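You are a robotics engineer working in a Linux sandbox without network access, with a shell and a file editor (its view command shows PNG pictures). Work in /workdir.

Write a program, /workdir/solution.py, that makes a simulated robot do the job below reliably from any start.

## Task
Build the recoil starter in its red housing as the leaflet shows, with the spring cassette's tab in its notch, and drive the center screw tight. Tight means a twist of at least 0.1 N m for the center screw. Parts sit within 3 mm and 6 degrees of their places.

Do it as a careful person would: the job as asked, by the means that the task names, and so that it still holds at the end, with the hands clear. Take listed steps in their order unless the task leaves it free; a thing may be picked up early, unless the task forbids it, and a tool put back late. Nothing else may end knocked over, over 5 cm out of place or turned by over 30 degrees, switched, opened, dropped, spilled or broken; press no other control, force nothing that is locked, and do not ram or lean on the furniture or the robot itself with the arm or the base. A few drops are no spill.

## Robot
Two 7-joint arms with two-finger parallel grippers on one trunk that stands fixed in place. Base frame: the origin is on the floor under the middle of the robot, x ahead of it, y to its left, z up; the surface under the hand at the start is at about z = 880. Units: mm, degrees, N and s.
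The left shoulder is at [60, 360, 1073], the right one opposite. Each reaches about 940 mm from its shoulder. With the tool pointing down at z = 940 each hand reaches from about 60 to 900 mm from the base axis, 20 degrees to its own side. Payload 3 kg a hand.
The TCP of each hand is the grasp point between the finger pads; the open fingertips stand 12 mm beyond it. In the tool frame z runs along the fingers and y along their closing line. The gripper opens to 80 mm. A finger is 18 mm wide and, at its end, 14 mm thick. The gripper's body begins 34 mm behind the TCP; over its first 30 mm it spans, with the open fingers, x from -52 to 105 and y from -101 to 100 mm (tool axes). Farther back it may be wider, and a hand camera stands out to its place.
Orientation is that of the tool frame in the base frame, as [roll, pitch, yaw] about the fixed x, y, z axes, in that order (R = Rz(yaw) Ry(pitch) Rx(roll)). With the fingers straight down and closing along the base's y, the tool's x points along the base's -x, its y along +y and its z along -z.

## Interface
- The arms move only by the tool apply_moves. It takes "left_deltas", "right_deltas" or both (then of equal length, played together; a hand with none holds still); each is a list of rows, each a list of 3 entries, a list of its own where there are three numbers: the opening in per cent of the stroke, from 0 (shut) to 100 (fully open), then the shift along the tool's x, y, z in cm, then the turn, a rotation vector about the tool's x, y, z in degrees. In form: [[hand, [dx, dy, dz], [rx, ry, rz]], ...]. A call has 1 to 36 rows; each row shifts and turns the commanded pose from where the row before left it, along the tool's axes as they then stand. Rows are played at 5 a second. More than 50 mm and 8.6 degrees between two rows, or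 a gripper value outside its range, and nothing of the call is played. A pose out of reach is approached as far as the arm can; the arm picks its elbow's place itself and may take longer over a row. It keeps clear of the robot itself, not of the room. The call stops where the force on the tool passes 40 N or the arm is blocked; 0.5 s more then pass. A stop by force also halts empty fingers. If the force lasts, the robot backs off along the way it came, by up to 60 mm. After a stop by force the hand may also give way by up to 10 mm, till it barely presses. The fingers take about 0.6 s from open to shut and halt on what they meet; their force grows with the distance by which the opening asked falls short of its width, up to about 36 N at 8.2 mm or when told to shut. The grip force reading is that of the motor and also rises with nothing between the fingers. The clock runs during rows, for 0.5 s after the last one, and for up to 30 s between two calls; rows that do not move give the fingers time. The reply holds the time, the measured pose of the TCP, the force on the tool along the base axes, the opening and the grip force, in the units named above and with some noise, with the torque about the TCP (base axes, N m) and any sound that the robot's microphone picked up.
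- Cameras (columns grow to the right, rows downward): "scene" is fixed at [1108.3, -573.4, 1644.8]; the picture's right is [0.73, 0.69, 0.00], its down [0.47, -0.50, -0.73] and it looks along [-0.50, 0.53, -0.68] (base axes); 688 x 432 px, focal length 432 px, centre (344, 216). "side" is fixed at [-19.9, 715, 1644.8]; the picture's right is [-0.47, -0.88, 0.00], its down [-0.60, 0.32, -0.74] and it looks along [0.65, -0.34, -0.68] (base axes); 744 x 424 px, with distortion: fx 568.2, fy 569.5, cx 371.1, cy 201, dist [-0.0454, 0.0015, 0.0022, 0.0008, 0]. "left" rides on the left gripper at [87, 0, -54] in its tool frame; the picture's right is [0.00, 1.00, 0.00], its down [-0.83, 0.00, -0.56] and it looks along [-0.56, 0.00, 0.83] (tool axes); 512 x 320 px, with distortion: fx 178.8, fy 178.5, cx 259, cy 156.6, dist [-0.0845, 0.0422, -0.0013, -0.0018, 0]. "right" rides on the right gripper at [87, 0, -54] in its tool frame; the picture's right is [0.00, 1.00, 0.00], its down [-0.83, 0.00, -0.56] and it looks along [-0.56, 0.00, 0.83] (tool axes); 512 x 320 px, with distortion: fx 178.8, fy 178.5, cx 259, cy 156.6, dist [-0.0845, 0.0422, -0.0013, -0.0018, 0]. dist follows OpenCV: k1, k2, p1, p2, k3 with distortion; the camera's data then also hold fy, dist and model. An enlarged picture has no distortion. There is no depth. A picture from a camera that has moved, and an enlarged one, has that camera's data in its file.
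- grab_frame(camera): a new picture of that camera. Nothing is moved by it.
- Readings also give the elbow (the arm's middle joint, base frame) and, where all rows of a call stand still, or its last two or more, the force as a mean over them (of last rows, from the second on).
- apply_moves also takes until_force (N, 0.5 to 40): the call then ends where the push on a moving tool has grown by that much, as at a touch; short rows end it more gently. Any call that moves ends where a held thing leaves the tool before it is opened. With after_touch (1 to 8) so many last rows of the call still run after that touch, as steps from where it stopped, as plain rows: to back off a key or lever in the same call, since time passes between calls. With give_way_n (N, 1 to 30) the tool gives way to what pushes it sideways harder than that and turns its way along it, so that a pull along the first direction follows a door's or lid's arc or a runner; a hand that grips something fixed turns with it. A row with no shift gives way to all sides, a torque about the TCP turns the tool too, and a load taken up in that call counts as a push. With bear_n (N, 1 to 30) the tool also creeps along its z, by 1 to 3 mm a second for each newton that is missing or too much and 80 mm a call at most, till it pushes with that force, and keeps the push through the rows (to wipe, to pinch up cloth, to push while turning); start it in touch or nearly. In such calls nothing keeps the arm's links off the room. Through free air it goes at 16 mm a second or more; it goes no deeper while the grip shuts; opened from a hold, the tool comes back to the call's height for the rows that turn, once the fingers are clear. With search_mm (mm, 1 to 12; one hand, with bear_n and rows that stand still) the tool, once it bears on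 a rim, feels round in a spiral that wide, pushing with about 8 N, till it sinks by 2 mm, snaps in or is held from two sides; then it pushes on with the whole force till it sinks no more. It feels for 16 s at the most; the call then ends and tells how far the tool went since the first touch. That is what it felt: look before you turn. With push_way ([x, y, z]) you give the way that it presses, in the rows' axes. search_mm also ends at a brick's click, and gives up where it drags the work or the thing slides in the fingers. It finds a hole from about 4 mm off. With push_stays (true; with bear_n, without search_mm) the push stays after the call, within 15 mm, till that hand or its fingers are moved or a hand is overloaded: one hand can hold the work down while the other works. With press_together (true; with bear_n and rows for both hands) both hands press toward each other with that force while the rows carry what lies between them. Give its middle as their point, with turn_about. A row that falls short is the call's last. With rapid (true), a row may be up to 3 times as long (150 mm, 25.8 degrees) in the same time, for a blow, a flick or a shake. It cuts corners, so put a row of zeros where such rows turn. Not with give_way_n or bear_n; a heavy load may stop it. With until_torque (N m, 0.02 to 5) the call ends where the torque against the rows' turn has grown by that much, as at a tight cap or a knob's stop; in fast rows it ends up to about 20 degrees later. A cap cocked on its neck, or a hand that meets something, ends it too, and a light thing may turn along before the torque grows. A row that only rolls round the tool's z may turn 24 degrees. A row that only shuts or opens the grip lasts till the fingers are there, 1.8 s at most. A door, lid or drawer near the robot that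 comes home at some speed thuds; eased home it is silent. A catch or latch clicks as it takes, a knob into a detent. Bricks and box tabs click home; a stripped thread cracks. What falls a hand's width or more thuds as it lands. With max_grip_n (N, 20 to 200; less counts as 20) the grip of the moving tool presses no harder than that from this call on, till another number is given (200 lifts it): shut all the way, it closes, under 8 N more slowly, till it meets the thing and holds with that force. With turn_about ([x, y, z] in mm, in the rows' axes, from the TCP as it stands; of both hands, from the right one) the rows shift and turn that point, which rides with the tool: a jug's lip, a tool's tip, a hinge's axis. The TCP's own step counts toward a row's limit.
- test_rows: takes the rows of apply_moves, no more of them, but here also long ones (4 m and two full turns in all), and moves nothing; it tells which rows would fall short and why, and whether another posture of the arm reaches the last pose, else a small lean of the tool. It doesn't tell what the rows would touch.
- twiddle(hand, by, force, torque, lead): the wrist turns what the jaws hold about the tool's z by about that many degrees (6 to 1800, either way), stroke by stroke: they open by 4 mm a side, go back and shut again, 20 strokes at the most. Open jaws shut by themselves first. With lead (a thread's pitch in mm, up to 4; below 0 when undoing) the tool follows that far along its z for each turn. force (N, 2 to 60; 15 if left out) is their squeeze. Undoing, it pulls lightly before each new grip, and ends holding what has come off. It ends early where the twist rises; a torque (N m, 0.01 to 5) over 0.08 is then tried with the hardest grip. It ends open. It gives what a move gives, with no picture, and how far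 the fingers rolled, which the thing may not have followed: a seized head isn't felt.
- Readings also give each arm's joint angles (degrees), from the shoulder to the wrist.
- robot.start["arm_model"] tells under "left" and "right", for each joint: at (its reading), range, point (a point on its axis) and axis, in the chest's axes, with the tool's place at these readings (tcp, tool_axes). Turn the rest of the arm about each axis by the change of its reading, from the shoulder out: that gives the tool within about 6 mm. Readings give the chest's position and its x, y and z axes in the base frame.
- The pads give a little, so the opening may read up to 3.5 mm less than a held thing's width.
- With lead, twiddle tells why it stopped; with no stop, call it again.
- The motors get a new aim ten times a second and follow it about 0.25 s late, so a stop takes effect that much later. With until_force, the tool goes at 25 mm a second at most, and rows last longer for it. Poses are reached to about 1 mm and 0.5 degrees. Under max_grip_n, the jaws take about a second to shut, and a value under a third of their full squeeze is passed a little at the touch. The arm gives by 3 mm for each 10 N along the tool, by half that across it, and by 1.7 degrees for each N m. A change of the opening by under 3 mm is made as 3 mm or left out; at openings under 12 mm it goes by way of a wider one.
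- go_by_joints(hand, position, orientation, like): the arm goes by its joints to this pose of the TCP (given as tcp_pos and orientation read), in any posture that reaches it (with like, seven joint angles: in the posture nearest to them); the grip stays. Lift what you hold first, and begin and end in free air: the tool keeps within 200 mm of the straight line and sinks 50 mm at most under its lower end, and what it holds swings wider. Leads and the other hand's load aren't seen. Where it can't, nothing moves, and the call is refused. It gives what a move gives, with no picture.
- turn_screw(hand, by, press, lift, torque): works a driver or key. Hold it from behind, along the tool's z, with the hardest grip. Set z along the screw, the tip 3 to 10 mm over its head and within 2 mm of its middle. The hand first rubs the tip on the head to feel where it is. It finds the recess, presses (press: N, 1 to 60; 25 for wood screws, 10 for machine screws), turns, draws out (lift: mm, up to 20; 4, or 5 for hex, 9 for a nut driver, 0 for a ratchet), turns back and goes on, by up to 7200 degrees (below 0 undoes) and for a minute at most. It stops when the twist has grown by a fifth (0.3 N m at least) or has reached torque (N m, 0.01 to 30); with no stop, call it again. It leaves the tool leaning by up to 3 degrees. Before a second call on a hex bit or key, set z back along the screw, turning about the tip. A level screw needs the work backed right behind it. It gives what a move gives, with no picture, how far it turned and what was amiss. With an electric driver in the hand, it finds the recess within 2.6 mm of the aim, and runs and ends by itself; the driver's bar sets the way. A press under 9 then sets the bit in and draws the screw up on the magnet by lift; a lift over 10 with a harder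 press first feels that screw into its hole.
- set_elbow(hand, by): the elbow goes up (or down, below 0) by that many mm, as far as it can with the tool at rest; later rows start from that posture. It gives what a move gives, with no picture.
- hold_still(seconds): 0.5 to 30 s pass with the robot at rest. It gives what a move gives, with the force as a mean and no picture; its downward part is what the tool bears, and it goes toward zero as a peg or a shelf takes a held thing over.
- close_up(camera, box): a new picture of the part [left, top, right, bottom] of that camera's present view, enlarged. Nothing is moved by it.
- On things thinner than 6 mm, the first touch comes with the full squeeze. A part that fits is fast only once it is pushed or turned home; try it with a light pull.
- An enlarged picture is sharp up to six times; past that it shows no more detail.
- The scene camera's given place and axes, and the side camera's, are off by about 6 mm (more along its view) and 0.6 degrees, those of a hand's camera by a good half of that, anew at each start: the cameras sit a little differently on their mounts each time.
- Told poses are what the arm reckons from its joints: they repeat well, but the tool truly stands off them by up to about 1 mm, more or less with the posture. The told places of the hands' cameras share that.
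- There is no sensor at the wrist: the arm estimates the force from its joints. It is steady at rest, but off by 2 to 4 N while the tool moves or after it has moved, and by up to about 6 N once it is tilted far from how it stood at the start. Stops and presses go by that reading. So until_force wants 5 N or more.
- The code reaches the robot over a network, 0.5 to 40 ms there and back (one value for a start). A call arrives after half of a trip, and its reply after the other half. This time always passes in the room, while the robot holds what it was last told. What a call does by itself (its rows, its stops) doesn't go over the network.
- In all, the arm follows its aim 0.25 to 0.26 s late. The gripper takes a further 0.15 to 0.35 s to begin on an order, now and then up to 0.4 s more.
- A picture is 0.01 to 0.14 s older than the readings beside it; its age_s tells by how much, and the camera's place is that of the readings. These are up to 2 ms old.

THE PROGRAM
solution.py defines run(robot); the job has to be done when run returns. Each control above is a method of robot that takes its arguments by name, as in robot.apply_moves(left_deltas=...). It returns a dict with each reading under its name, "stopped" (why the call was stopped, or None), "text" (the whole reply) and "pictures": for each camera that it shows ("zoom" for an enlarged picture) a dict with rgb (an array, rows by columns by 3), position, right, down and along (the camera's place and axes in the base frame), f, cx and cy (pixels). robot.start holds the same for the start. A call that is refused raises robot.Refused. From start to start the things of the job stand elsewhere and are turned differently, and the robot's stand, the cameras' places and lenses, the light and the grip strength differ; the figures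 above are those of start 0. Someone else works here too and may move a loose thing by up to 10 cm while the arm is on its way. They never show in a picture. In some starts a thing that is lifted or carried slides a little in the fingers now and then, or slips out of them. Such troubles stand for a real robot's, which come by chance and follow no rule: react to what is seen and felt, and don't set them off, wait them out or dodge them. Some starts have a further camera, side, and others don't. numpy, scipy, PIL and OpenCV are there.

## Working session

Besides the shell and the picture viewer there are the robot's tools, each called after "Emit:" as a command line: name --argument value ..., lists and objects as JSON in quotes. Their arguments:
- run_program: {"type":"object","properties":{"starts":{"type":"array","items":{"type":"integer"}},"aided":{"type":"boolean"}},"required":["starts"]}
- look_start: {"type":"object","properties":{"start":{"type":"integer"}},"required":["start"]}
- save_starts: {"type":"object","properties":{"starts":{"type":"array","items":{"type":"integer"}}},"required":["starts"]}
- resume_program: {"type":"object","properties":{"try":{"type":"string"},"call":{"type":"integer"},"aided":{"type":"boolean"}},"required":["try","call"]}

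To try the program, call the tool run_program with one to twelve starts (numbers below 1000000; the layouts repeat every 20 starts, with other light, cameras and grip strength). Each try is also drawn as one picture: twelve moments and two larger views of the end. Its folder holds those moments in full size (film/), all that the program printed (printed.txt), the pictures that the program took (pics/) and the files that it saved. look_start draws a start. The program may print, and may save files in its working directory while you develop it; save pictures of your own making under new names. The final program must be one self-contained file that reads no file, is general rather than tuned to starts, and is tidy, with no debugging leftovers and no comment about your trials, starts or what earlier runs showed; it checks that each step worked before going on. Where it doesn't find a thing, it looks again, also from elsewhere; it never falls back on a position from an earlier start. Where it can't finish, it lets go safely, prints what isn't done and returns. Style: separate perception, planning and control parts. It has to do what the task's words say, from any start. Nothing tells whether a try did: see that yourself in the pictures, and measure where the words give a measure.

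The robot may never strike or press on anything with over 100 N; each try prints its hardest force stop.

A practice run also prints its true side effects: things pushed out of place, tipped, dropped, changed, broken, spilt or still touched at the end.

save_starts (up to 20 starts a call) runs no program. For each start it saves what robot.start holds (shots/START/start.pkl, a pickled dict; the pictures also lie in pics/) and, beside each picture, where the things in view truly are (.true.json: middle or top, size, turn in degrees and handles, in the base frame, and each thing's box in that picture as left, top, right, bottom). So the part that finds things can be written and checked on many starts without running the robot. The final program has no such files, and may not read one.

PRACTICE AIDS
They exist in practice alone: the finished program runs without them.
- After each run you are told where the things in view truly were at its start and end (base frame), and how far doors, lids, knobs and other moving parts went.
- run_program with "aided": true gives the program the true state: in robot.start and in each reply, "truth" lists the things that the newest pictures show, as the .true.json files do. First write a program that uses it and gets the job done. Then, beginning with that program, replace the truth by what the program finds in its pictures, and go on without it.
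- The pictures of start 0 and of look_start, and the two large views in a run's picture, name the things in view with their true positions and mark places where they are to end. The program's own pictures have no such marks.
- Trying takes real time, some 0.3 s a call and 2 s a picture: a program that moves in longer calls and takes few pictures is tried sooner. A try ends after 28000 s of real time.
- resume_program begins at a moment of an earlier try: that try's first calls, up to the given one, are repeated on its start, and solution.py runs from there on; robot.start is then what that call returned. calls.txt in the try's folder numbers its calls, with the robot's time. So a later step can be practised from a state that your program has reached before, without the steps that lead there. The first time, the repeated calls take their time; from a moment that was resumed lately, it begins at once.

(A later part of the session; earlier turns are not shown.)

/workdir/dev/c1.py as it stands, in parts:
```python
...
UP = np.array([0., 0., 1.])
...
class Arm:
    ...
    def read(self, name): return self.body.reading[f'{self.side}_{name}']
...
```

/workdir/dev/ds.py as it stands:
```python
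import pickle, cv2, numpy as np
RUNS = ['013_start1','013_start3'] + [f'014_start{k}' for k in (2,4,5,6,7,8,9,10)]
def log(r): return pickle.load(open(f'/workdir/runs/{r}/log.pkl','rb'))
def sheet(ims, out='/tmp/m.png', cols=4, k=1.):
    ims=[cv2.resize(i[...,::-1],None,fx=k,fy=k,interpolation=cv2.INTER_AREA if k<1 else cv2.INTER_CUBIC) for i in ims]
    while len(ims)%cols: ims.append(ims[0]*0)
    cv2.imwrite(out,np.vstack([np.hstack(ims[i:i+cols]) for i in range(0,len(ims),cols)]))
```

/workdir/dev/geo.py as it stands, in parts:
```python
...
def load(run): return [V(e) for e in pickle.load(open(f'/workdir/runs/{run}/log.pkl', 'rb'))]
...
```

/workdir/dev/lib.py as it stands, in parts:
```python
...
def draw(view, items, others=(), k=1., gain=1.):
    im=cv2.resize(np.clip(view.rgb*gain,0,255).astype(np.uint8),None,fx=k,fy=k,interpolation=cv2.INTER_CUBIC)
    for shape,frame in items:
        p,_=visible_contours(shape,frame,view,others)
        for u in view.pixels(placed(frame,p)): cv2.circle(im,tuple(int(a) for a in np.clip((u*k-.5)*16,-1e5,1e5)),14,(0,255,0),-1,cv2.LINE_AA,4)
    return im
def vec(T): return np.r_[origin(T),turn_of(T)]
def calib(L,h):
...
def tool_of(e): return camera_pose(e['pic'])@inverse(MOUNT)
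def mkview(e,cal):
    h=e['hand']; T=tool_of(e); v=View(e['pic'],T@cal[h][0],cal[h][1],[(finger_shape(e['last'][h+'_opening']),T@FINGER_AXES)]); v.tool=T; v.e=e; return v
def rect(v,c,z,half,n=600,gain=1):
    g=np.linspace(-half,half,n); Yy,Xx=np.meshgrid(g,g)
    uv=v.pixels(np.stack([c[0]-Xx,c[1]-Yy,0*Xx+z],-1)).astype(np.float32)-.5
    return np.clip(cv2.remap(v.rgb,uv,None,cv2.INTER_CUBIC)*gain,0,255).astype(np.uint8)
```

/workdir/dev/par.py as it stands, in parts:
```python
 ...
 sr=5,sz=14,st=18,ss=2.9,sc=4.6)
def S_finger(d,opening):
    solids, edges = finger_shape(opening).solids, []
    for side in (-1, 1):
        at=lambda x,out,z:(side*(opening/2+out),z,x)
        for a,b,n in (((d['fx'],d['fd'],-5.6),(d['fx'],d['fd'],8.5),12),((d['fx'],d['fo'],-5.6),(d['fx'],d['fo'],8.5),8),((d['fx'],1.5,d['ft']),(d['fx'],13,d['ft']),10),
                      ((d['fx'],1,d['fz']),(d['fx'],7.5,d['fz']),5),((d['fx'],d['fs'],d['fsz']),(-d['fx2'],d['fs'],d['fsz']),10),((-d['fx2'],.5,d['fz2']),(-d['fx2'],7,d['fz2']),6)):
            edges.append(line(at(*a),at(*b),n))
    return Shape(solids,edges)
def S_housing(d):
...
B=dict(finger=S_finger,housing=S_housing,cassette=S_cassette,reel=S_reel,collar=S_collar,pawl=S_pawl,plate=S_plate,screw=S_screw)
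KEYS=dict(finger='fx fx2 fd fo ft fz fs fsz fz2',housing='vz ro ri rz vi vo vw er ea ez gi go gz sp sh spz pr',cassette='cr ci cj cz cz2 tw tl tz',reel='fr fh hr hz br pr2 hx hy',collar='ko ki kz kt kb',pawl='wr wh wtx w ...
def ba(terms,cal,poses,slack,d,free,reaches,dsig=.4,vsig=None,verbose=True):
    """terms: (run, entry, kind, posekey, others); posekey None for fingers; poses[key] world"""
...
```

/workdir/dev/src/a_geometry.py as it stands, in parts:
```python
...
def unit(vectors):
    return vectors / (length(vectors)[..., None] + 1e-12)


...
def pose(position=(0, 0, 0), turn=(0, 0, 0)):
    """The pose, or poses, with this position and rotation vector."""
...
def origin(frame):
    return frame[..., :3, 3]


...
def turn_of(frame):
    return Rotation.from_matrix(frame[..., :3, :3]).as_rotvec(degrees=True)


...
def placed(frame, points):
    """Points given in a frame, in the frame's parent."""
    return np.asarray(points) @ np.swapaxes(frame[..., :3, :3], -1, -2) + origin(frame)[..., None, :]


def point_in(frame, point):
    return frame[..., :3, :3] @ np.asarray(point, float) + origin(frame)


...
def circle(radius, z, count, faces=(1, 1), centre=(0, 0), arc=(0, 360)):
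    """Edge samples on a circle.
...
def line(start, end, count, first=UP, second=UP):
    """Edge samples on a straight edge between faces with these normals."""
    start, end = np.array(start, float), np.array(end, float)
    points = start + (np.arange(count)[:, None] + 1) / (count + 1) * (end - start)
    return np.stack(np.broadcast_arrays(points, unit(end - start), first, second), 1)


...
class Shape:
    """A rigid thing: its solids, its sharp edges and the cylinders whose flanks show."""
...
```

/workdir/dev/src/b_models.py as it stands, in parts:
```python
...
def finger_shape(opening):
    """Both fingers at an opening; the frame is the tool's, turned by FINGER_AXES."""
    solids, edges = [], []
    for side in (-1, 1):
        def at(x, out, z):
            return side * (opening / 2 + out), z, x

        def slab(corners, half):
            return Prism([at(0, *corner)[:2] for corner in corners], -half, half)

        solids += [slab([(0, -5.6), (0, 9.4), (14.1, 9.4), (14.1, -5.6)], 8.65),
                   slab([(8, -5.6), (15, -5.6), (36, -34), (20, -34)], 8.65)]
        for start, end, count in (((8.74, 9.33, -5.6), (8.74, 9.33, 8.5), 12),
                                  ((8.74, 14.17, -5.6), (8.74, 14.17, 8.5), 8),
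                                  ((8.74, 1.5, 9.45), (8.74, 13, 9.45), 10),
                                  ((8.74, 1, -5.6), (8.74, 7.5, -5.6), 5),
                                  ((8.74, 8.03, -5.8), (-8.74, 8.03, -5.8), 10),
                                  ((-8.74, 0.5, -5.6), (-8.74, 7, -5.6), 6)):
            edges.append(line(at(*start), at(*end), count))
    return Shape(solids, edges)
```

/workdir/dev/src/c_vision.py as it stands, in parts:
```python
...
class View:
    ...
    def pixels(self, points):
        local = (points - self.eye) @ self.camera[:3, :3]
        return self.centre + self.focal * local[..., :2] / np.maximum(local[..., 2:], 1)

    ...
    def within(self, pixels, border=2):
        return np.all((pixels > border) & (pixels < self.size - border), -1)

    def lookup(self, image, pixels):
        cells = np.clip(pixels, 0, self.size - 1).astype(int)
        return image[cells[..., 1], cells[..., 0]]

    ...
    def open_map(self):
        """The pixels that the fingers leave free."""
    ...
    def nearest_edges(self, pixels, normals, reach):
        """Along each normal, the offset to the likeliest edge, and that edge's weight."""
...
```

```bash
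cd /workdir; cat > /tmp/t.py <<'E'
exec(open('/workdir/dev/lib.py').read()); exec(open('dev/par.py').read())
cal,d,poses=pickle.load(open('dev/ba1.pkl','rb'))
# per-line, per-side residuals of the finger model under the adjusted mounts, as offsets at both ends
lines=dict(fd=((8.7,9.4,-5),(8.7,9.4,8)),fo=((8.7,14.3,-4),(8.7,14.3,8)),ft=((8.7,2,10.3),(8.7,13,10.3)),fz=((8.7,2,-4.9),(8.7,7.5,-4.9)),fs=((8.7,8.03,-5.8),(-8.7,8.03,-5.8)),fz2=((-8.7,1.5,-5.3),(-8.7,7,-5.3)))
R={}
for r in RUNS:
    for e in log(r):
        if e['tag']!='finger': continue
        v=mkview(e,cal[r]); o=e['last'][e['hand']+'_opening']
        for nm,(a,b) in lines.items():
            for s in(-1,1):
                f=lambda p:(p[0],s*(o/2+p[1]),p[2]); L=line(f(a),f(b),10); W=placed(v.tool,L[:,0]); px=v.pixels(W)
                if not v.within(px,4).all(): continue
                nn=unit(v.pixels(placed(v.tool,L[:,0]+.1*L[:,1]))-px)[:,::-1]*[1,-1]; m,w=v.nearest_edges(px,nn,10)
                dd=np.array([0,s,0.]) if nm in('fd','fo','fs') else UP
                k=np.sum((v.pixels(placed(v.tool,L[:,0]+dd))-px)*nn,1); m=m/k
                R.setdefault((nm,s,o>40),[]).append([np.median(m[:4]),np.median(m[-4:]),w.mean()])
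for k,a in sorted(R.items()): a=np.array(a); print(k,len(a),np.median(a,0),'mad',np.median(np.abs(a-np.median(a,0)),0)[:2])
E
time python3 /tmp/t.py
```

```text
('fd', -1, False) 20 [-0.01  0.01  1.  ] mad [0.04 0.03]
('fd', -1, True) 20 [-0.04 -0.03  1.  ] mad [0.05 0.03]
('fd', 1, False) 20 [0.02 0.02 1.  ] mad [0.04 0.04]
('fd', 1, True) 20 [-0.02 -0.05  1.  ] mad [0.03 0.03]
('fo', -1, False) 17 [0.07 0.04 1.  ] mad [0.03 0.05]
('fo', -1, True) 20 [-0.   -0.06  1.  ] mad [0.04 0.06]
('fo', 1, False) 20 [ 0.04 -0.    1.  ] mad [0.03 0.05]
('fo', 1, True) 20 [-0.03 -0.08  1.  ] mad [0.05 0.07]
('fs', -1, False) 20 [-0.19 -0.22  1.  ] mad [0.04 0.04]
('fs', -1, True) 20 [-0.5 -0.5  1. ] mad [0.05 0.06]
('fs', 1, False) 20 [-0.2  -0.19  1.  ] mad [0.03 0.03]
('fs', 1, True) 20 [-0.53 -0.52  1.  ] mad [0.04 0.04]
('ft', -1, False) 20 [-0.15 -0.    1.  ] mad [0.07 0.03]
('ft', -1, True) 20 [-0.13  0.    1.  ] mad [0.06 0.06]
('ft', 1, False) 20 [-0.17 -0.01  1.  ] mad [0.05 0.05]
('ft', 1, True) 20 [-0.13 -0.    1.  ] mad [0.05 0.06]
('fz', -1, False) 20 [-0.02 -0.03  1.  ] mad [0.02 0.02]
('fz', -1, True) 20 [-0.01 -0.02  1.  ] mad [0.04 0.04]
('fz', 1, False) 20 [-0.02 -0.01  1.  ] mad [0.02 0.03]
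('fz', 1, True) 20 [-0.01 -0.    1.  ] mad [0.04 0.04]
('fz2', -1, False) 20 [0.36 0.28 1.  ] mad [0.05 0.05]
('fz2', -1, True) 20 [0.37 0.28 1.  ] mad [0.02 0.03]
('fz2', 1, False) 20 [0.35 0.3  1.  ] mad [0.06 0.05]
('fz2', 1, True) 20 [0.33 0.26 1.  ] mad [0.07 0.07]
real	0m0.630s
user	0m0.706s
sys	0m0.120s
```

```bash
cd /workdir; python3 - <<'E'
p='dev/src/b_models.py'; s=open(p).read()
a=s.index("        solids += [slab"); b=s.index("            edges.append(line(at(*start)")
s=s[:a]+'''        solids += [slab([(0, -4.8), (0, 10.2), (14.2, 10.2), (14.2, -4.8)], 8.6),
                   slab([(8.2, -4.8), (15, -4.8), (36, -34), (20, -34)], 8.6)]
        for start, end, count in (((8.7, 9.39, -4.92), (8.7, 9.39, 8.5), 12),
                                  ((8.7, 14.32, -4.92), (8.7, 14.28, 8.5), 8),
                                  ((8.7, 2, 10.12), (8.7, 13, 10.34), 10),
                                  ((8.7, 1.5, -4.92), (8.7, 7.5, -4.92), 6),
                                  ((8.7, 8.01, -4.92), (-8.7, 8.01, -4.92), 10),
                                  ((-8.7, 1, -4.94), (-8.7, 7, -5.02), 8)):
'''+s[b:]
open(p,'w').write(s)
p='dev/par.py'; s=open(p).read()
s=s.replace("def S_finger(d,opening):\n","def S_finger(d,opening):\n    return finger_shape(opening)\n").replace("finger='fx fx2 fd fo ft fz fs fsz fz2'","finger=''")
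open(p,'w').write(s)
E
cat > /tmp/t.py <<'E'
exec(open('/workdir/dev/lib.py').read()); exec(open('dev/par.py').read())
cal,d,poses=pickle.load(open('dev/ba1.pkl','rb')); terms=[]; slack={}; C={}
for r in RUNS:
    L=log(r); C[r]={h:calib(L,h) for h in('left','right')}
    for i,e in enumerate(L):
        if e['tag']=='finger': terms.append((r,e,'finger',None,[]))
        if e['tag'] in('housing','post','ring') or i in (4,21):
            k=(r,e['hand']); slack[k]=[3,3,1,.1,.1,2]; poses[k]=pose(origin(poses[k])); terms.append((r,e,'housing',k,[]))
pickle.dump(C,open('dev/cal.pkl','wb'))
V,off=ba(terms,cal,poses,slack,d,KEYS['housing'].replace('rz ','').split(),[.7,.5,.5,.4,.4],vsig=.15)
pickle.dump((cal,d,poses),open('dev/ba1.pkl','wb'))
A=[]
for r,h in poses:
    E=cal[r][h][0]@inverse(C[r][h][0]); s=S_housing(d)
    f=fit([(s,mkview(t[1],C[r])) for t in terms if t[3]==(r,h) and t[1]['tag']!='survey'],poses[r,h],[3,3,3,.05,.05,3])
    A.append(np.r_[point_in(E,[0,0,10])-[0,0,10],point_in(E,[0,0,45])-[0,0,45],turn_of(E),origin(f.pose)-origin(poses[r,h])]); print(r,h,A[-1],origin(poses[r,h]))
print(np.mean(A,0)); print(np.std(A,0))
E
time python3 /tmp/t.py
```

```text
{'finger': np.float64(0.44), 'housing': np.float64(0.25)} {'vz': 4.57, 'ro': 74.92, 'ri': 71.2, 'vi': 41.96, 'vo': 64.91, 'vw': 3.24, 'er': 81.85, 'ea': 9.86, 'ez': 32.87, 'gi': 28.56, 'go': 32.5, 'gz': 7.97, 'sp': 4.29, 'sh': 3.05, 'spz': 51.28, 'pr': 7.91}
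013_start1 left [ 0.02 -0.    0.01  0.08 -0.    0.01  0.    0.1   0.01 -0.07  0.04  0.25] [767.98 -20.34 890.33]
013_start1 right [ 0.02  0.   -0.    0.06 -0.01 -0.    0.03  0.06  0.07 -0.01 -0.02  0.22] [768.01 -20.46 890.  ]
013_start3 left [-0.02  0.    0.04  0.02  0.09  0.04 -0.15  0.07 -0.19 -0.38  0.1  -0.01] [767.06 -19.5  890.03]
013_start3 right [-0.02  0.    0.01 -0.07  0.02  0.01 -0.04 -0.08 -0.04  0.16 -0.1  -0.13] [766.46 -18.51 888.78]
014_start2 left [-0.08 -0.01  0.06 -0.08 -0.02  0.06  0.01  0.    0.02  0.13  0.   -0.15] [767.4  -19.78 889.9 ]
014_start2 right [-0.07  0.   -0.03 -0.34 -0.02 -0.03  0.04 -0.45  0.06  0.02 -0.01 -0.73] [767.68 -20.46 888.69]
014_start4 left [-0.02 -0.    0.01 -0.06  0.    0.01 -0.01 -0.06 -0.03 -0.06 -0.03 -0.06] [768.15 -19.02 890.24]
014_start4 right [-0.03  0.01  0.02 -0.06  0.04  0.02 -0.05 -0.05 -0.02  0.07 -0.06 -0.04] [768.25 -18.6  889.44]
014_start5 left [ 0.04  0.01 -0.01  0.08  0.02 -0.01 -0.02  0.07 -0.03 -0.03 -0.03  0.21] [767.49 -19.83 889.57]
014_start5 right [-0.05  0.01  0.03 -0.08 -0.    0.03  0.02 -0.05  0.04  0.1   0.03 -0.16] [766.78 -19.43 889.04]
014_start6 left [ 0.01  0.01  0.01  0.07  0.04  0.01 -0.05  0.09 -0.03 -0.34 -0.22  0.15] [768.88 -19.08 889.52]
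014_start6 right [ 0.    0.    0.04  0.09  0.01  0.04 -0.01  0.14 -0.03 -0.13 -0.09  0.23] [768.79 -20.26 888.8 ]
014_start7 left [-0.   -0.    0.01  0.01 -0.01  0.01  0.01  0.01  0.01 -0.01  0.08  0.1 ] [767.35 -19.76 889.57]
014_start7 right [ 0.01  0.01  0.01  0.06 -0.02  0.01  0.04  0.07  0.05 -0.11 -0.06  0.35] [766.82 -19.5  889.36]
014_start8 left [ 0.01  0.    0.    0.04  0.07  0.   -0.1   0.05 -0.15 -0.02 -0.12 -0.04] [767.79 -19.97 889.96]
014_start8 right [-0.04  0.01  0.02 -0.04  0.03  0.02 -0.03 -0.   -0.    0.12 -0.06  0.  ] [766.92 -20.76 888.13]
014_start9 left [-0.   -0.01  0.02  0.02  0.01  0.02 -0.03  0.04 -0.04 -0.08  0.07  0.16] [768.27 -20.39 889.33]
014_start9 right [-0.01 -0.01  0.02  0.01 -0.05  0.02  0.06  0.04  0.06  0.17  0.24  0.01] [768.72 -20.32 889.14]
014_start10 left [-0.03 -0.01  0.03 -0.02 -0.08  0.03  0.12  0.01  0.14 -0.03  0.22  0.08] [767.67 -20.32 889.11]
014_start10 right [-0.05 -0.    0.04 -0.06 -0.03  0.04  0.05 -0.01  0.06  0.12  0.17 -0.2 ] [768.   -20.53 889.31]
[-0.02  0.    0.02 -0.01  0.    0.02 -0.01  0.   -0.   -0.02  0.01  0.01]
[0.03 0.01 0.02 0.09 0.04 0.02 0.06 0.12 0.07 0.14 0.11 0.23]
real	0m21.017s
user	0m25.559s
sys	0m1.318s
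```

```bash
cd /workdir; cat > /tmp/t.py <<'E'
exec(open('/workdir/dev/lib.py').read()); exec(open('dev/par.py').read())
cal,d,poses=pickle.load(open('dev/ba1.pkl','rb')); terms=[]; slack={}
for k in poses: slack[k]=[3,3,1,.1,.1,2]
HOME=dict(cassette=pose([788,270.8,889],55*UP),reel=pose([768,162,889],20*UP),collar=pose([838,-210,889]),pawl=pose([761.5,-172,902]),pawl2=pose([761.5,-220,902]),plate=pose([840,-300,889]),center=pose([768,-270,893]))
GOAL=dict(cassette=pose([0,0,5]),reel=pose([0,0,15]),collar=pose([0,0,38]),pawl=pose([-8,-18.6,38]),pawl2=pose([8,18.6,38],180*UP),plate=pose([0,0,48]),center=pose([0,0,45]))
BLOCK=(Shape([box((752,784),(-285,-155),(889,902))]),np.eye(4))
for r in RUNS:
    L=log(r); lost={e['tag'].split()[0] for e in L if 'lost' in e['tag']}; np_=0; seen=set()
    for i,e in enumerate(L):
        h=e['hand']
        if e['tag']=='finger': terms.append((r,e,'finger',None,[]))
        if e['tag'] in('housing','ring') or i in (4,21): terms.append((r,e,'housing',(r,h),[]))
        w=e['tag'].split()
        if len(w)!=2 or w[0] not in HOME or w[0] in lost or (w[0]=='collar' and r[-1] in '60'): continue
        if e['tag']=='pawl high': np_+=1
        nm=w[0]+('2' if w[0]=='pawl' and np_==2 else ''); kind='screw' if w[0]=='center' else w[0]
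        sp=3 if kind in('cassette','reel','pawl') else 0
        if w[1] in('high','before','around'):
            k=(r,nm,'home'); poses[k]=HOME[nm]; slack[k]=[3,3,.7,.1,.1,sp]; terms.append((r,e,kind,k,[BLOCK]))
        if w[1]=='shut': inhand=inverse(tool_of(e))@HOME[nm]
        if w[1]=='held':
            k=(r,nm,'held'); poses[k]=tool_of(e)@inhand; slack[k]=[2,2,1,1,1,sp]; terms.append((r,e,kind,k,[]))
        if w[1]=='after' and kind in('cassette','reel','collar') or (w[1]=='after' and kind=='plate' and r[-1] not in '250'):
            k=(r,nm,'seat'); poses[k]=poses[r,h]@GOAL[nm]; slack[k]=[2,2,.4,.2,.2,sp]; terms.append((r,e,kind,k,[(S_housing(d),(r,h))] if kind!='plate' else []))
ba(terms,cal,poses,slack,d,[],[2,1.5,1,1],vsig=.1)
free=' '.join(KEYS[k] for k in 'cassette reel collar pawl plate screw'.split()).split()
V,off=ba(terms,cal,poses,slack,d,free,[1,1,.7,.7,.5,.5,.4,.4],vsig=.1,dsig=.3)
pickle.dump((cal,d,poses),open('dev/ba2.pkl','wb'))
for nm in HOME:
    A=np.array([vec(p) for k,p in poses.items() if k[1:]==(nm,'home')]); print(nm,A.mean(0),A.std(0))
    A=np.array([vec(inverse(poses[k[0],'left' if nm in('cassette','reel') else 'right'])@p) for k,p in poses.items() if k[1:]==(nm,'seat')])
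    if len(A): print('   seat',A.mean(0),A.std(0))
I=[i for i,t in enumerate(terms) if t[0]=='014_start9' and t[1]['tag'].split()[-1] in('before','held') and t[3][1]!='pawl2']
sheet([draw(V[i],[(B[terms[i][2]](d),poses[terms[i][3]])],terms[i][4],gain=2 if terms[i][2]=='reel' else 1) for i in I],'/tmp/m.png',4,.95)
E
time python3 /tmp/t.py
```

```text
{'finger': np.float64(0.54), 'housing': np.float64(0.25), 'cassette': np.float64(0.91), 'collar': np.float64(1.31), 'pawl': np.float64(0.44), 'plate': np.float64(0.67), 'screw': np.float64(1.69), 'reel': np.float64(0.53)} {}
{'finger': np.float64(0.46), 'housing': np.float64(0.23), 'cassette': np.float64(0.59), 'collar': np.float64(0.36), 'pawl': np.float64(0.22), 'plate': np.float64(0.42), 'screw': np.float64(0.48), 'reel': np.float64(0.26)} {'cr': 27.87, 'ci': 25.16, 'cj': 10.07, 'cz': 9.84, 'cz2': 10.2, 'tw': 4.56, 'tl': 37.69, 'tz': 8.83, 'fr': 57.9, 'fh': 13.31, 'hr': 28.91, 'hz': 22.72, 'br': 8.32, 'pr2': 3.64, 'hx': 8.16, 'hy': 18.92, 'ko': 11.44, 'ki': 8.59, 'kz': 9.67, 'kt': 10.94, 'kb': 9.13, 'wr': 4.6, 'wh': 9.08, 'wtx': 24.95, 'wty': -4.34, 'wcx': 18.99, 'wcy': 3.49, 'wp': 3.52, 'wl': 6.74, 'lr': 26.89, 'lz': 2.39, 'lh': 12.91, 'lt': 10.9, 'lo': 3.95, 'sr': 5.38, 'sz': 13.47, 'st': 17.62, 'ss': 3.03, 'sc': 4.39}
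cassette [788.36 271.48 888.23  -0.     0.06  55.59] [0.25 0.36 0.37 0.08 0.06 1.7 ]
   seat [-0.02 -0.26  4.13 -0.15 -0.13 -0.06] [0.13 0.21 0.16 0.18 0.27 0.54]
reel [767.96 162.25 888.81  -0.06  -0.23  20.49] [0.53 0.44 0.34 0.07 0.08 0.06]
   seat [-0.32  0.06 14.05 -0.32 -0.23 -0.28] [0.31 0.21 0.24 0.1  0.17 1.03]
collar [ 838.15 -209.77  888.25   -0.01   -0.      0.  ] [0.71 0.7  0.34 0.08 0.22 0.  ]
   seat [ 0.12  0.03 37.2   0.01 -0.03 -0.01] [0.22 0.35 0.39 0.09 0.1  0.03]
pawl [ 761.82 -171.71  900.88    0.09   -0.     -0.03] [0.69 0.67 0.43 0.01 0.02 0.11]
pawl2 [ 761.73 -220.36  900.89   -0.11    0.05   -0.26] [0.73 0.68 0.48 0.04 0.04 0.11]
plate [ 840.37 -299.94  888.01    0.02   -0.13    0.  ] [0.53 0.59 0.89 0.09 0.13 0.  ]
   seat [-0.09  0.26 47.28  0.29 -0.33 -0.01] [0.25 0.25 0.29 0.09 0.18 0.03]
center [ 769.3  -269.88  892.24   -0.06    0.03   -0.  ] [1.19 0.71 1.01 0.09 0.04 0.  ]
real	0m29.266s
user	0m27.143s
sys	0m2.320s
```

View /tmp/m.png

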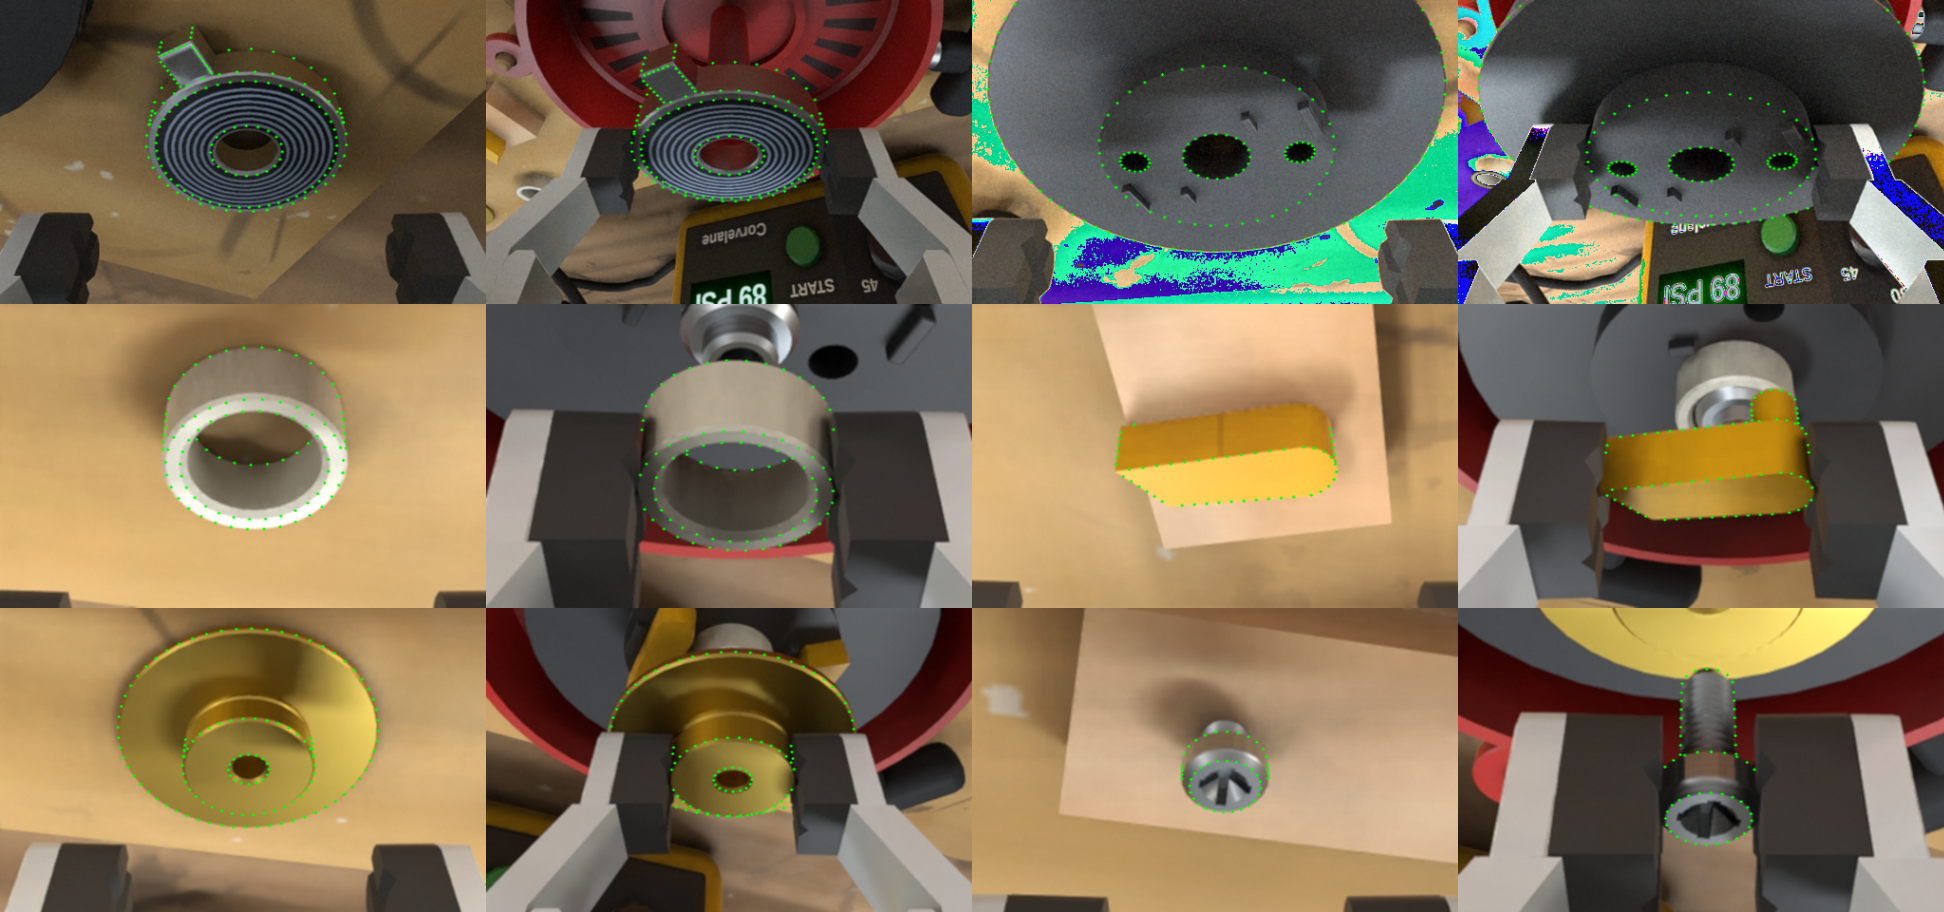

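```bash
cd /workdir; cat > /tmp/t.py <<'E'
exec(open('/workdir/dev/lib.py').read()); exec(open('dev/par.py').read())
cal,d,poses=pickle.load(open('dev/ba2.pkl','rb')); S={}
sh={k:B[k](d) for k in B if k!='finger'}
def add(nm,v,P):
    px=v.pixels(P); ok=v.within(px,4)&v.lookup(v.open_map(),px)
    c=np.log((v.lookup(cv2.GaussianBlur(v.rgb,(0,0),1),px[ok])+8)/v.white); S.setdefault(nm,[]).append(np.c_[c[:,0]-c[:,1],c[:,1]-c[:,2],c[:,1]])
rnd=np.random.default_rng(0)
for r in RUNS:
    L=log(r)
    for i,e in enumerate(L):
        if e['tag']=='survey' and i in(4,6,21,22) or e['tag'].endswith('high') and e['tag'].split()[0] in('cassette','collar'):
            v=mkview(e,cal[r])
            for k,p in poses.items():
                if k[0]==r and k[-1]=='home':
                    s=sh[{'pawl2':'pawl','center':'screw'}.get(k[1],k[1])]; c=s.core
                    if k[1][:4]=='pawl': c=c[c[:,2]>1]
                    if k[1]=='center': c=c[c[:,2]>13]
                    add(k[1].rstrip('2'),v,placed(p,c))
            add('housing',v,placed(poses[r,e['hand']],sh['housing'].core))
            add('board',v,np.r_[rnd.uniform([670,-120,889],[680,60,889],(50,3)),rnd.uniform([810,-180,889],[870,-120,889],(50,3))])
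            add('table',v,rnd.uniform([560,-400,880],[640,300,880],(100,3)))
            add('block',v,rnd.uniform([757,-255,902],[780,-235,902],(50,3)))
            add('green',v,np.r_[rnd.uniform([688,-243,904],[700,-228,908],(50,3))])
            add('grip',v,np.r_[rnd.uniform([688,-205,904],[700,-175,908],(50,3))])
            add('shaft',v,np.r_[rnd.uniform([693,-320,899],[695,-270,899],(50,3))])
for k,a in S.items():
    a=np.vstack(a); print('%-9s'%k,*[np.percentile(a[:,j],[2,10,50,90,98]) for j in range(3)],len(a))
E
time python3 /tmp/t.py; cat > /tmp/t2.py <<'E'
exec(open('/workdir/dev/lib.py').read())
cal,d,poses=pickle.load(open('dev/ba2.pkl','rb'))
r='014_start4';L=log(r); I={e['tag']:i for i,e in enumerate(L)}
def grid(im,half,step):
    n=im.shape[0]
    for k in np.arange(-half//step*step,half+1,step):
        for q in np.arange(-half//step*step,half+1,step): cv2.circle(im,(int(round((k+half)/(2*half)*(n-1))),int(round((q+half)/(2*half)*(n-1)))),1 if k or q else 3,(0,255,255),-1)
    return im
a=[grid(rect(mkview(L[i],cal[r]),(694,-250),z,120,960),120,10)[360:600] for i,z in ((20,903),(22,903),(I['driver high'],903),(I['driver before'],903))]
b=[cv2.resize(L[i]['pic']['rgb'][20:260,96:416],(320,240)) for i in (I['center before'],I['center held'],I['twiddled'],I['driver tip'],I['bit']-1,I['bit']-2)]
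sheet(a+[np.hstack(b[:3]),np.hstack(b[3:])],'/tmp/m.png',2)
print([t for t in L[I['driver before']]['truth'] if 'driver' in t['name']])
E
python3 /tmp/t2.py
```

```text
cassette  [-0.12 -0.1  -0.05  0.08  0.24] [-0.18 -0.17 -0.1   0.08  0.4 ] [-1.32 -0.95 -0.62 -0.32  0.14] 3000
collar    [0.01 0.03 0.08 0.17 0.21] [0.01 0.04 0.12 0.23 0.28] [-0.93 -0.67 -0.2   0.16  0.31] 4200
pawl      [0.01 0.17 0.24 0.35 0.41] [0.6  0.71 0.9  1.32 1.58] [-0.55 -0.38 -0.06  0.2   0.26] 6749
plate     [0.01 0.11 0.18 0.29 0.37] [0.45 0.61 0.73 1.18 1.5 ] [-1.5  -0.86 -0.2   0.17  0.34] 2194
center    [-0.04 -0.02  0.02  0.11  0.18] [-0.05 -0.03  0.01  0.11  0.19] [-0.55 -0.36 -0.07  0.19  0.29] 576
housing   [0.1  0.31 0.73 1.28 1.66] [-0.06 -0.04  0.05  0.4   0.48] [-2.37 -1.89 -1.09 -0.33 -0.12] 4823
board     [0.04 0.18 0.22 0.25 0.27] [0.26 0.32 0.38 0.44 0.47] [-0.52 -0.36 -0.13  0.1   0.16] 3624
table     [0.18 0.2  0.22 0.25 0.27] [0.19 0.24 0.28 0.32 0.34] [-0.61 -0.48 -0.32 -0.17 -0.12] 119
block     [0.01 0.11 0.17 0.22 0.23] [0.09 0.16 0.21 0.26 0.28] [-0.15 -0.12  0.04  0.25  0.32] 520
green     [-0.42 -0.4  -0.34 -0.27 -0.21] [0.23 0.28 0.37 0.43 0.46] [-0.48 -0.42 -0.24 -0.07  0.01] 500
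grip      [-0.    0.01  0.04  0.07  0.07] [-0.02 -0.01  0.04  0.07  0.09] [-1.12 -1.03 -0.83 -0.63 -0.56] 1000
shaft     [0.01 0.02 0.07 0.18 0.22] [-0.    0.01  0.07  0.26  0.33] [-0.48 -0.42 -0.17  0.04  0.09] 500
reel      [-0.05 -0.03  0.02  0.05  0.11] [-0.07 -0.06 -0.    0.04  0.11] [-2.14 -1.3  -0.97 -0.74 -0.68] 3476
[{'name': 'cross screwdriver', 'centre': [694.0, -248.0, 904.0], 'size': [204.0, 34.0, 31.0], 'yaw': -90.0, 'tilt': 0, 'foot_top_z': [889.0, 920.0], 'handles': [[694.0, -191.0, 904.0]]}]
real	0m0.953s
user	0m1.011s
sys	0m0.124s
```

View /tmp/m.png

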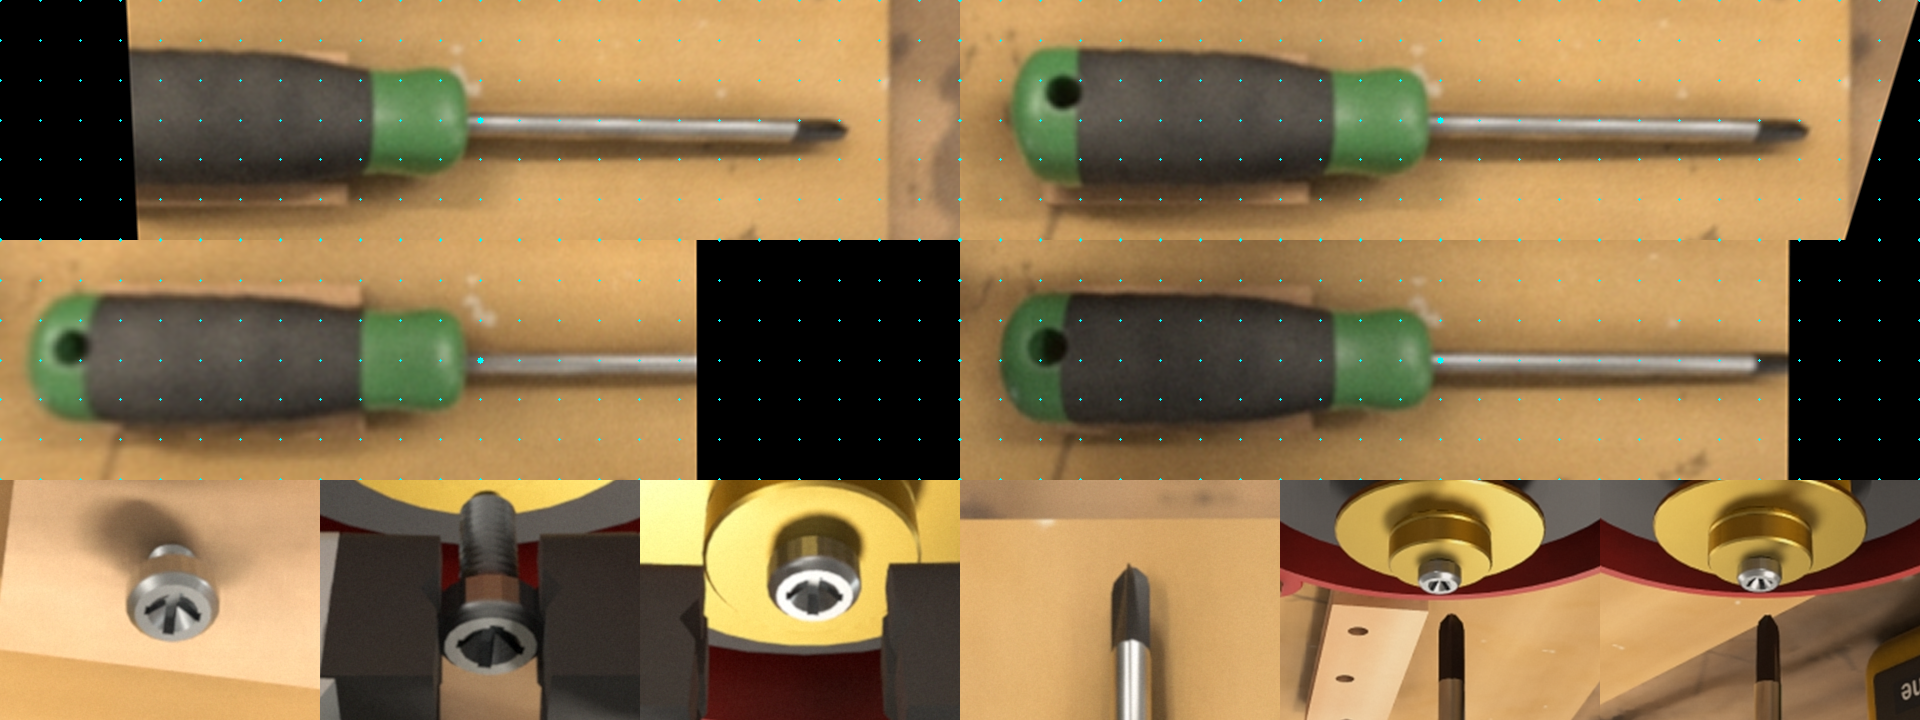

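```bash
cd /workdir; for r in 014_start4 014_start9 014_start7 013_start1; do echo == $r; grep -A7 "^center grip" runs/$r/printed.txt | cut -c1-330; done; tail -n 25 runs/014_start9/calls.txt | head -5; grep -i twiddle runs/009_start0/printed.txt runs/010_start0/printed.txt | cut -c1-500 | head; cat runs/009_start0/printed.txt | cut -c1-400 | head -30
```

```text
== 014_start4
center grip 9.7 9.7 held off [ 0.6 -0.3 -0.3] yaw -76.0 tilt 0
   seat -0.1    ! 267.8 ['fingers rolled: 820.0', 'strokes: 8']
   ! 327.3 ['fingers rolled: 900.0', 'strokes: 6']
([767.0, -20.0, 944.0], -32.0, 0) [767.3 -20.6 960.5]
driver ([694.0, -248.0, 904.0], -90.0, 0)
driver grip 39.7 33.1 [ 768.3  -24.5 1129.7] ([694.0, -248.0, 904.0], -90.0, 0)
   ! 356.4 ['left hand out of reach, approached as far as the arm can: row 4 (row 4: the']
driver ([769.0, -24.0, 1063.0], -73.0, 87)
== 014_start9
center grip 9.8 9.8 held off [-0.1  0.5  0.6] yaw -75.0 tilt 0
   seat -0.1    ! 274.4 ['fingers rolled: 762.0', 'strokes: 7']
   ! 343.5 ['fingers rolled: 1140.0', 'strokes: 7']
([768.0, -20.0, 944.0], 145.0, 0) [767.8 -19.4 960.6]
driver ([694.0, -248.0, 904.0], -90.0, 0)
driver grip 33.2 33.2 [ 769.   -22.7 1129.8] ([694.0, -248.0, 904.0], -90.0, 0)
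   ! 377.2 ['left hand out of reach, approached as far as the arm can: row 4 (row 4: the']
driver ([769.0, -22.0, 1062.0], -83.0, 87)
== 014_start7
center grip 9.5 9.5 held off [ 0.  -0.3  0.4] yaw -76.0 tilt 1
   seat 0.1    ! 291.2 ['fingers rolled: 820.0', 'strokes: 8']
   ! 351.3 ['fingers rolled: 900.0', 'strokes: 6']
([768.0, -20.0, 944.0], -32.0, 0) [767.9 -19.9 960.5]
driver ([694.0, -248.0, 904.0], -90.0, 0)
driver grip 32.7 32.7 [ 768.   -22.5 1130.1] ([694.0, -248.0, 904.0], -90.0, 1)
   ! 378.9 ['left hand out of reach, approached as far as the arm can: row 4 (row 4: the']
driver ([768.0, -23.0, 1062.0], -85.0, 87)
== 013_start1
center grip 9.6 9.6 held off [ 0.2 -0.4 -0.5] yaw -75.0 tilt 0
   seat [-0.2  0.   0.3] [-0.8, 0.5, 4.0]
Traceback (most recent call last):
  File "solution.py", line 157, in run
247 353.0 s apply_moves
248 353.9 s apply_moves
249 354.8 s apply_moves
250 355.8 s apply_moves
251 357.4 s apply_moves
right go [ 767.4 -270.1  982. ] err [ 0.  -0.2 -0.6] [0. 0. 0.] F [0.7, -0.2, -2.3] M [0.05, 0.09, 0.1] o 9.6 None 
right go [768.  -19.6 982. ] err [1.4 0.2 0.7] [ 0.2 -0.  -0.2] F [0.2, 0.1, -1.9] M [-0.07, 0.13, -0.02] o 9.6 None 
right settled 5 [0.6 0.1 0.8] cmd-p [-1.3  0.1  0. ]
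right go [766.7 -19.5 960. ] err [1.9 0.1 2.1] [ 0.2 -0.  -0.3] F [-0.6, -0.7, 2.4] M [-0.02, 0.19, 0.2] o 9.6 None 
   TRUE [('center screw', [769.0, -19.0, 949.0], -76.0, 0, [940.0, 958.0]), ('cross screwdriver', [694.0, -248.0, 904.0], -90.0, 0, [889.0, 920.0])]
   | time_s: 246.2 / right_tcp_pos: [769.3, -18.9, 960.9] / right_orientation: [-180.0, 0.0, -156.1] / right_force: [0.3, 0.3, -1.7] / right_mean force: [-0.47, 0.07, -1.45] / right_moment: [-0.03, 0.06, 0.05] / right_opening: 17.2 / right_finger_force: 0.0 / fingers rolled: 720.0 / strokes: 9
   TRUE [('center screw', [769.0, -20.0, 947.0], -158.0, 0, [938.0, 956.0])]
   | time_s: 305.3 / right_tcp_pos: [768.0, -19.7, 960.9] / right_orientation: [-179.9, 0.2, -157.1] / right_force: [0.4, -0.1, -1.3] / right_mean force: [0.41, -0.1, -1.31] / right_moment: [0.08, 0.16, -0.02] / right_opening: 17.7 / right_finger_force: 0.0 / fingers rolled: 720.0 / strokes: 8
   TRUE [('center screw', [768.0, -20.0, 945.0], 164.0, 0, [936.0, 954.0])]
   | time_s: 369.9 / right_tcp_pos: [767.8, -19.7, 961.6] / right_orientation: [-179.4, 0.0, -93.8] / right_force: [0.1, 0.4, -1.7] / right_mean force: [-0.01, 0.29, -1.88] / right_moment: [-0.15, -0.02, 0.03] / right_opening: 17.2 / right_finger_force: 0.0 / fingers rolled: 642.0 / strokes: 8 / stopped: it turns too hard, or the strokes slip, at about 0.13 N m
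   TRUE [('center screw', [768.0, -20.0, 943.0], -86.0, 0, [934.0, 952.0])]
   | time_s: 418.8 / right_tcp_pos: [767.9, -19.7, 961.7] / right_orientation: [-179.7, 0.2, -94.2] / right_force: [0.4, 0.2, -1.5] / right_mean force: [0.16, -0.18, -1.37] / right_moment: [-0.01, -0.05, -0.07] / right_opening: 16.6 / right_finger_force: 0.0 / fingers rolled: 720.0 / strokes: 6
   TRUE [('center screw', [768.0, -20.0, 943.0], -92.0, 0, [934.0, 952.0])]
   | time_s: 468.1 / right_tcp_pos: [767.7, -19.5, 961.9] / right_orientation: [-179.1, 0.4, -94.9] / right_force: [-0.3, -0.2, -0.8] / right_mean force: [0.16, -0.71, -0.77] / right_moment: [0.0, 0.01, -0.04] / right_opening: 17.7 / right_finger_force: 0.1 / fingers rolled: 720.0 / strokes: 6
   TRUE [('center screw', [768.0, -20.0, 943.0], -93.0, 0, [934.0, 952.0])]
   | time_s: 517.2 / right_tcp_pos: [768.5, -20.3, 961.9] / right_orientation: [-179.1, 0.5, -95.1] / right_force: [-0.7, 0.4, -1.5] / right_mean force: [-0.59, 0.02, -1.48] / right_moment: [-0.01, 0.02, 0.03] / right_opening: 17.7 / right_finger_force: 0.0 / fingers rolled: 720.0 / strokes: 6
   TRUE [('center screw', [769.0, -20.0, 943.0], -95.0, 0, [934.0, 952.0])]
```

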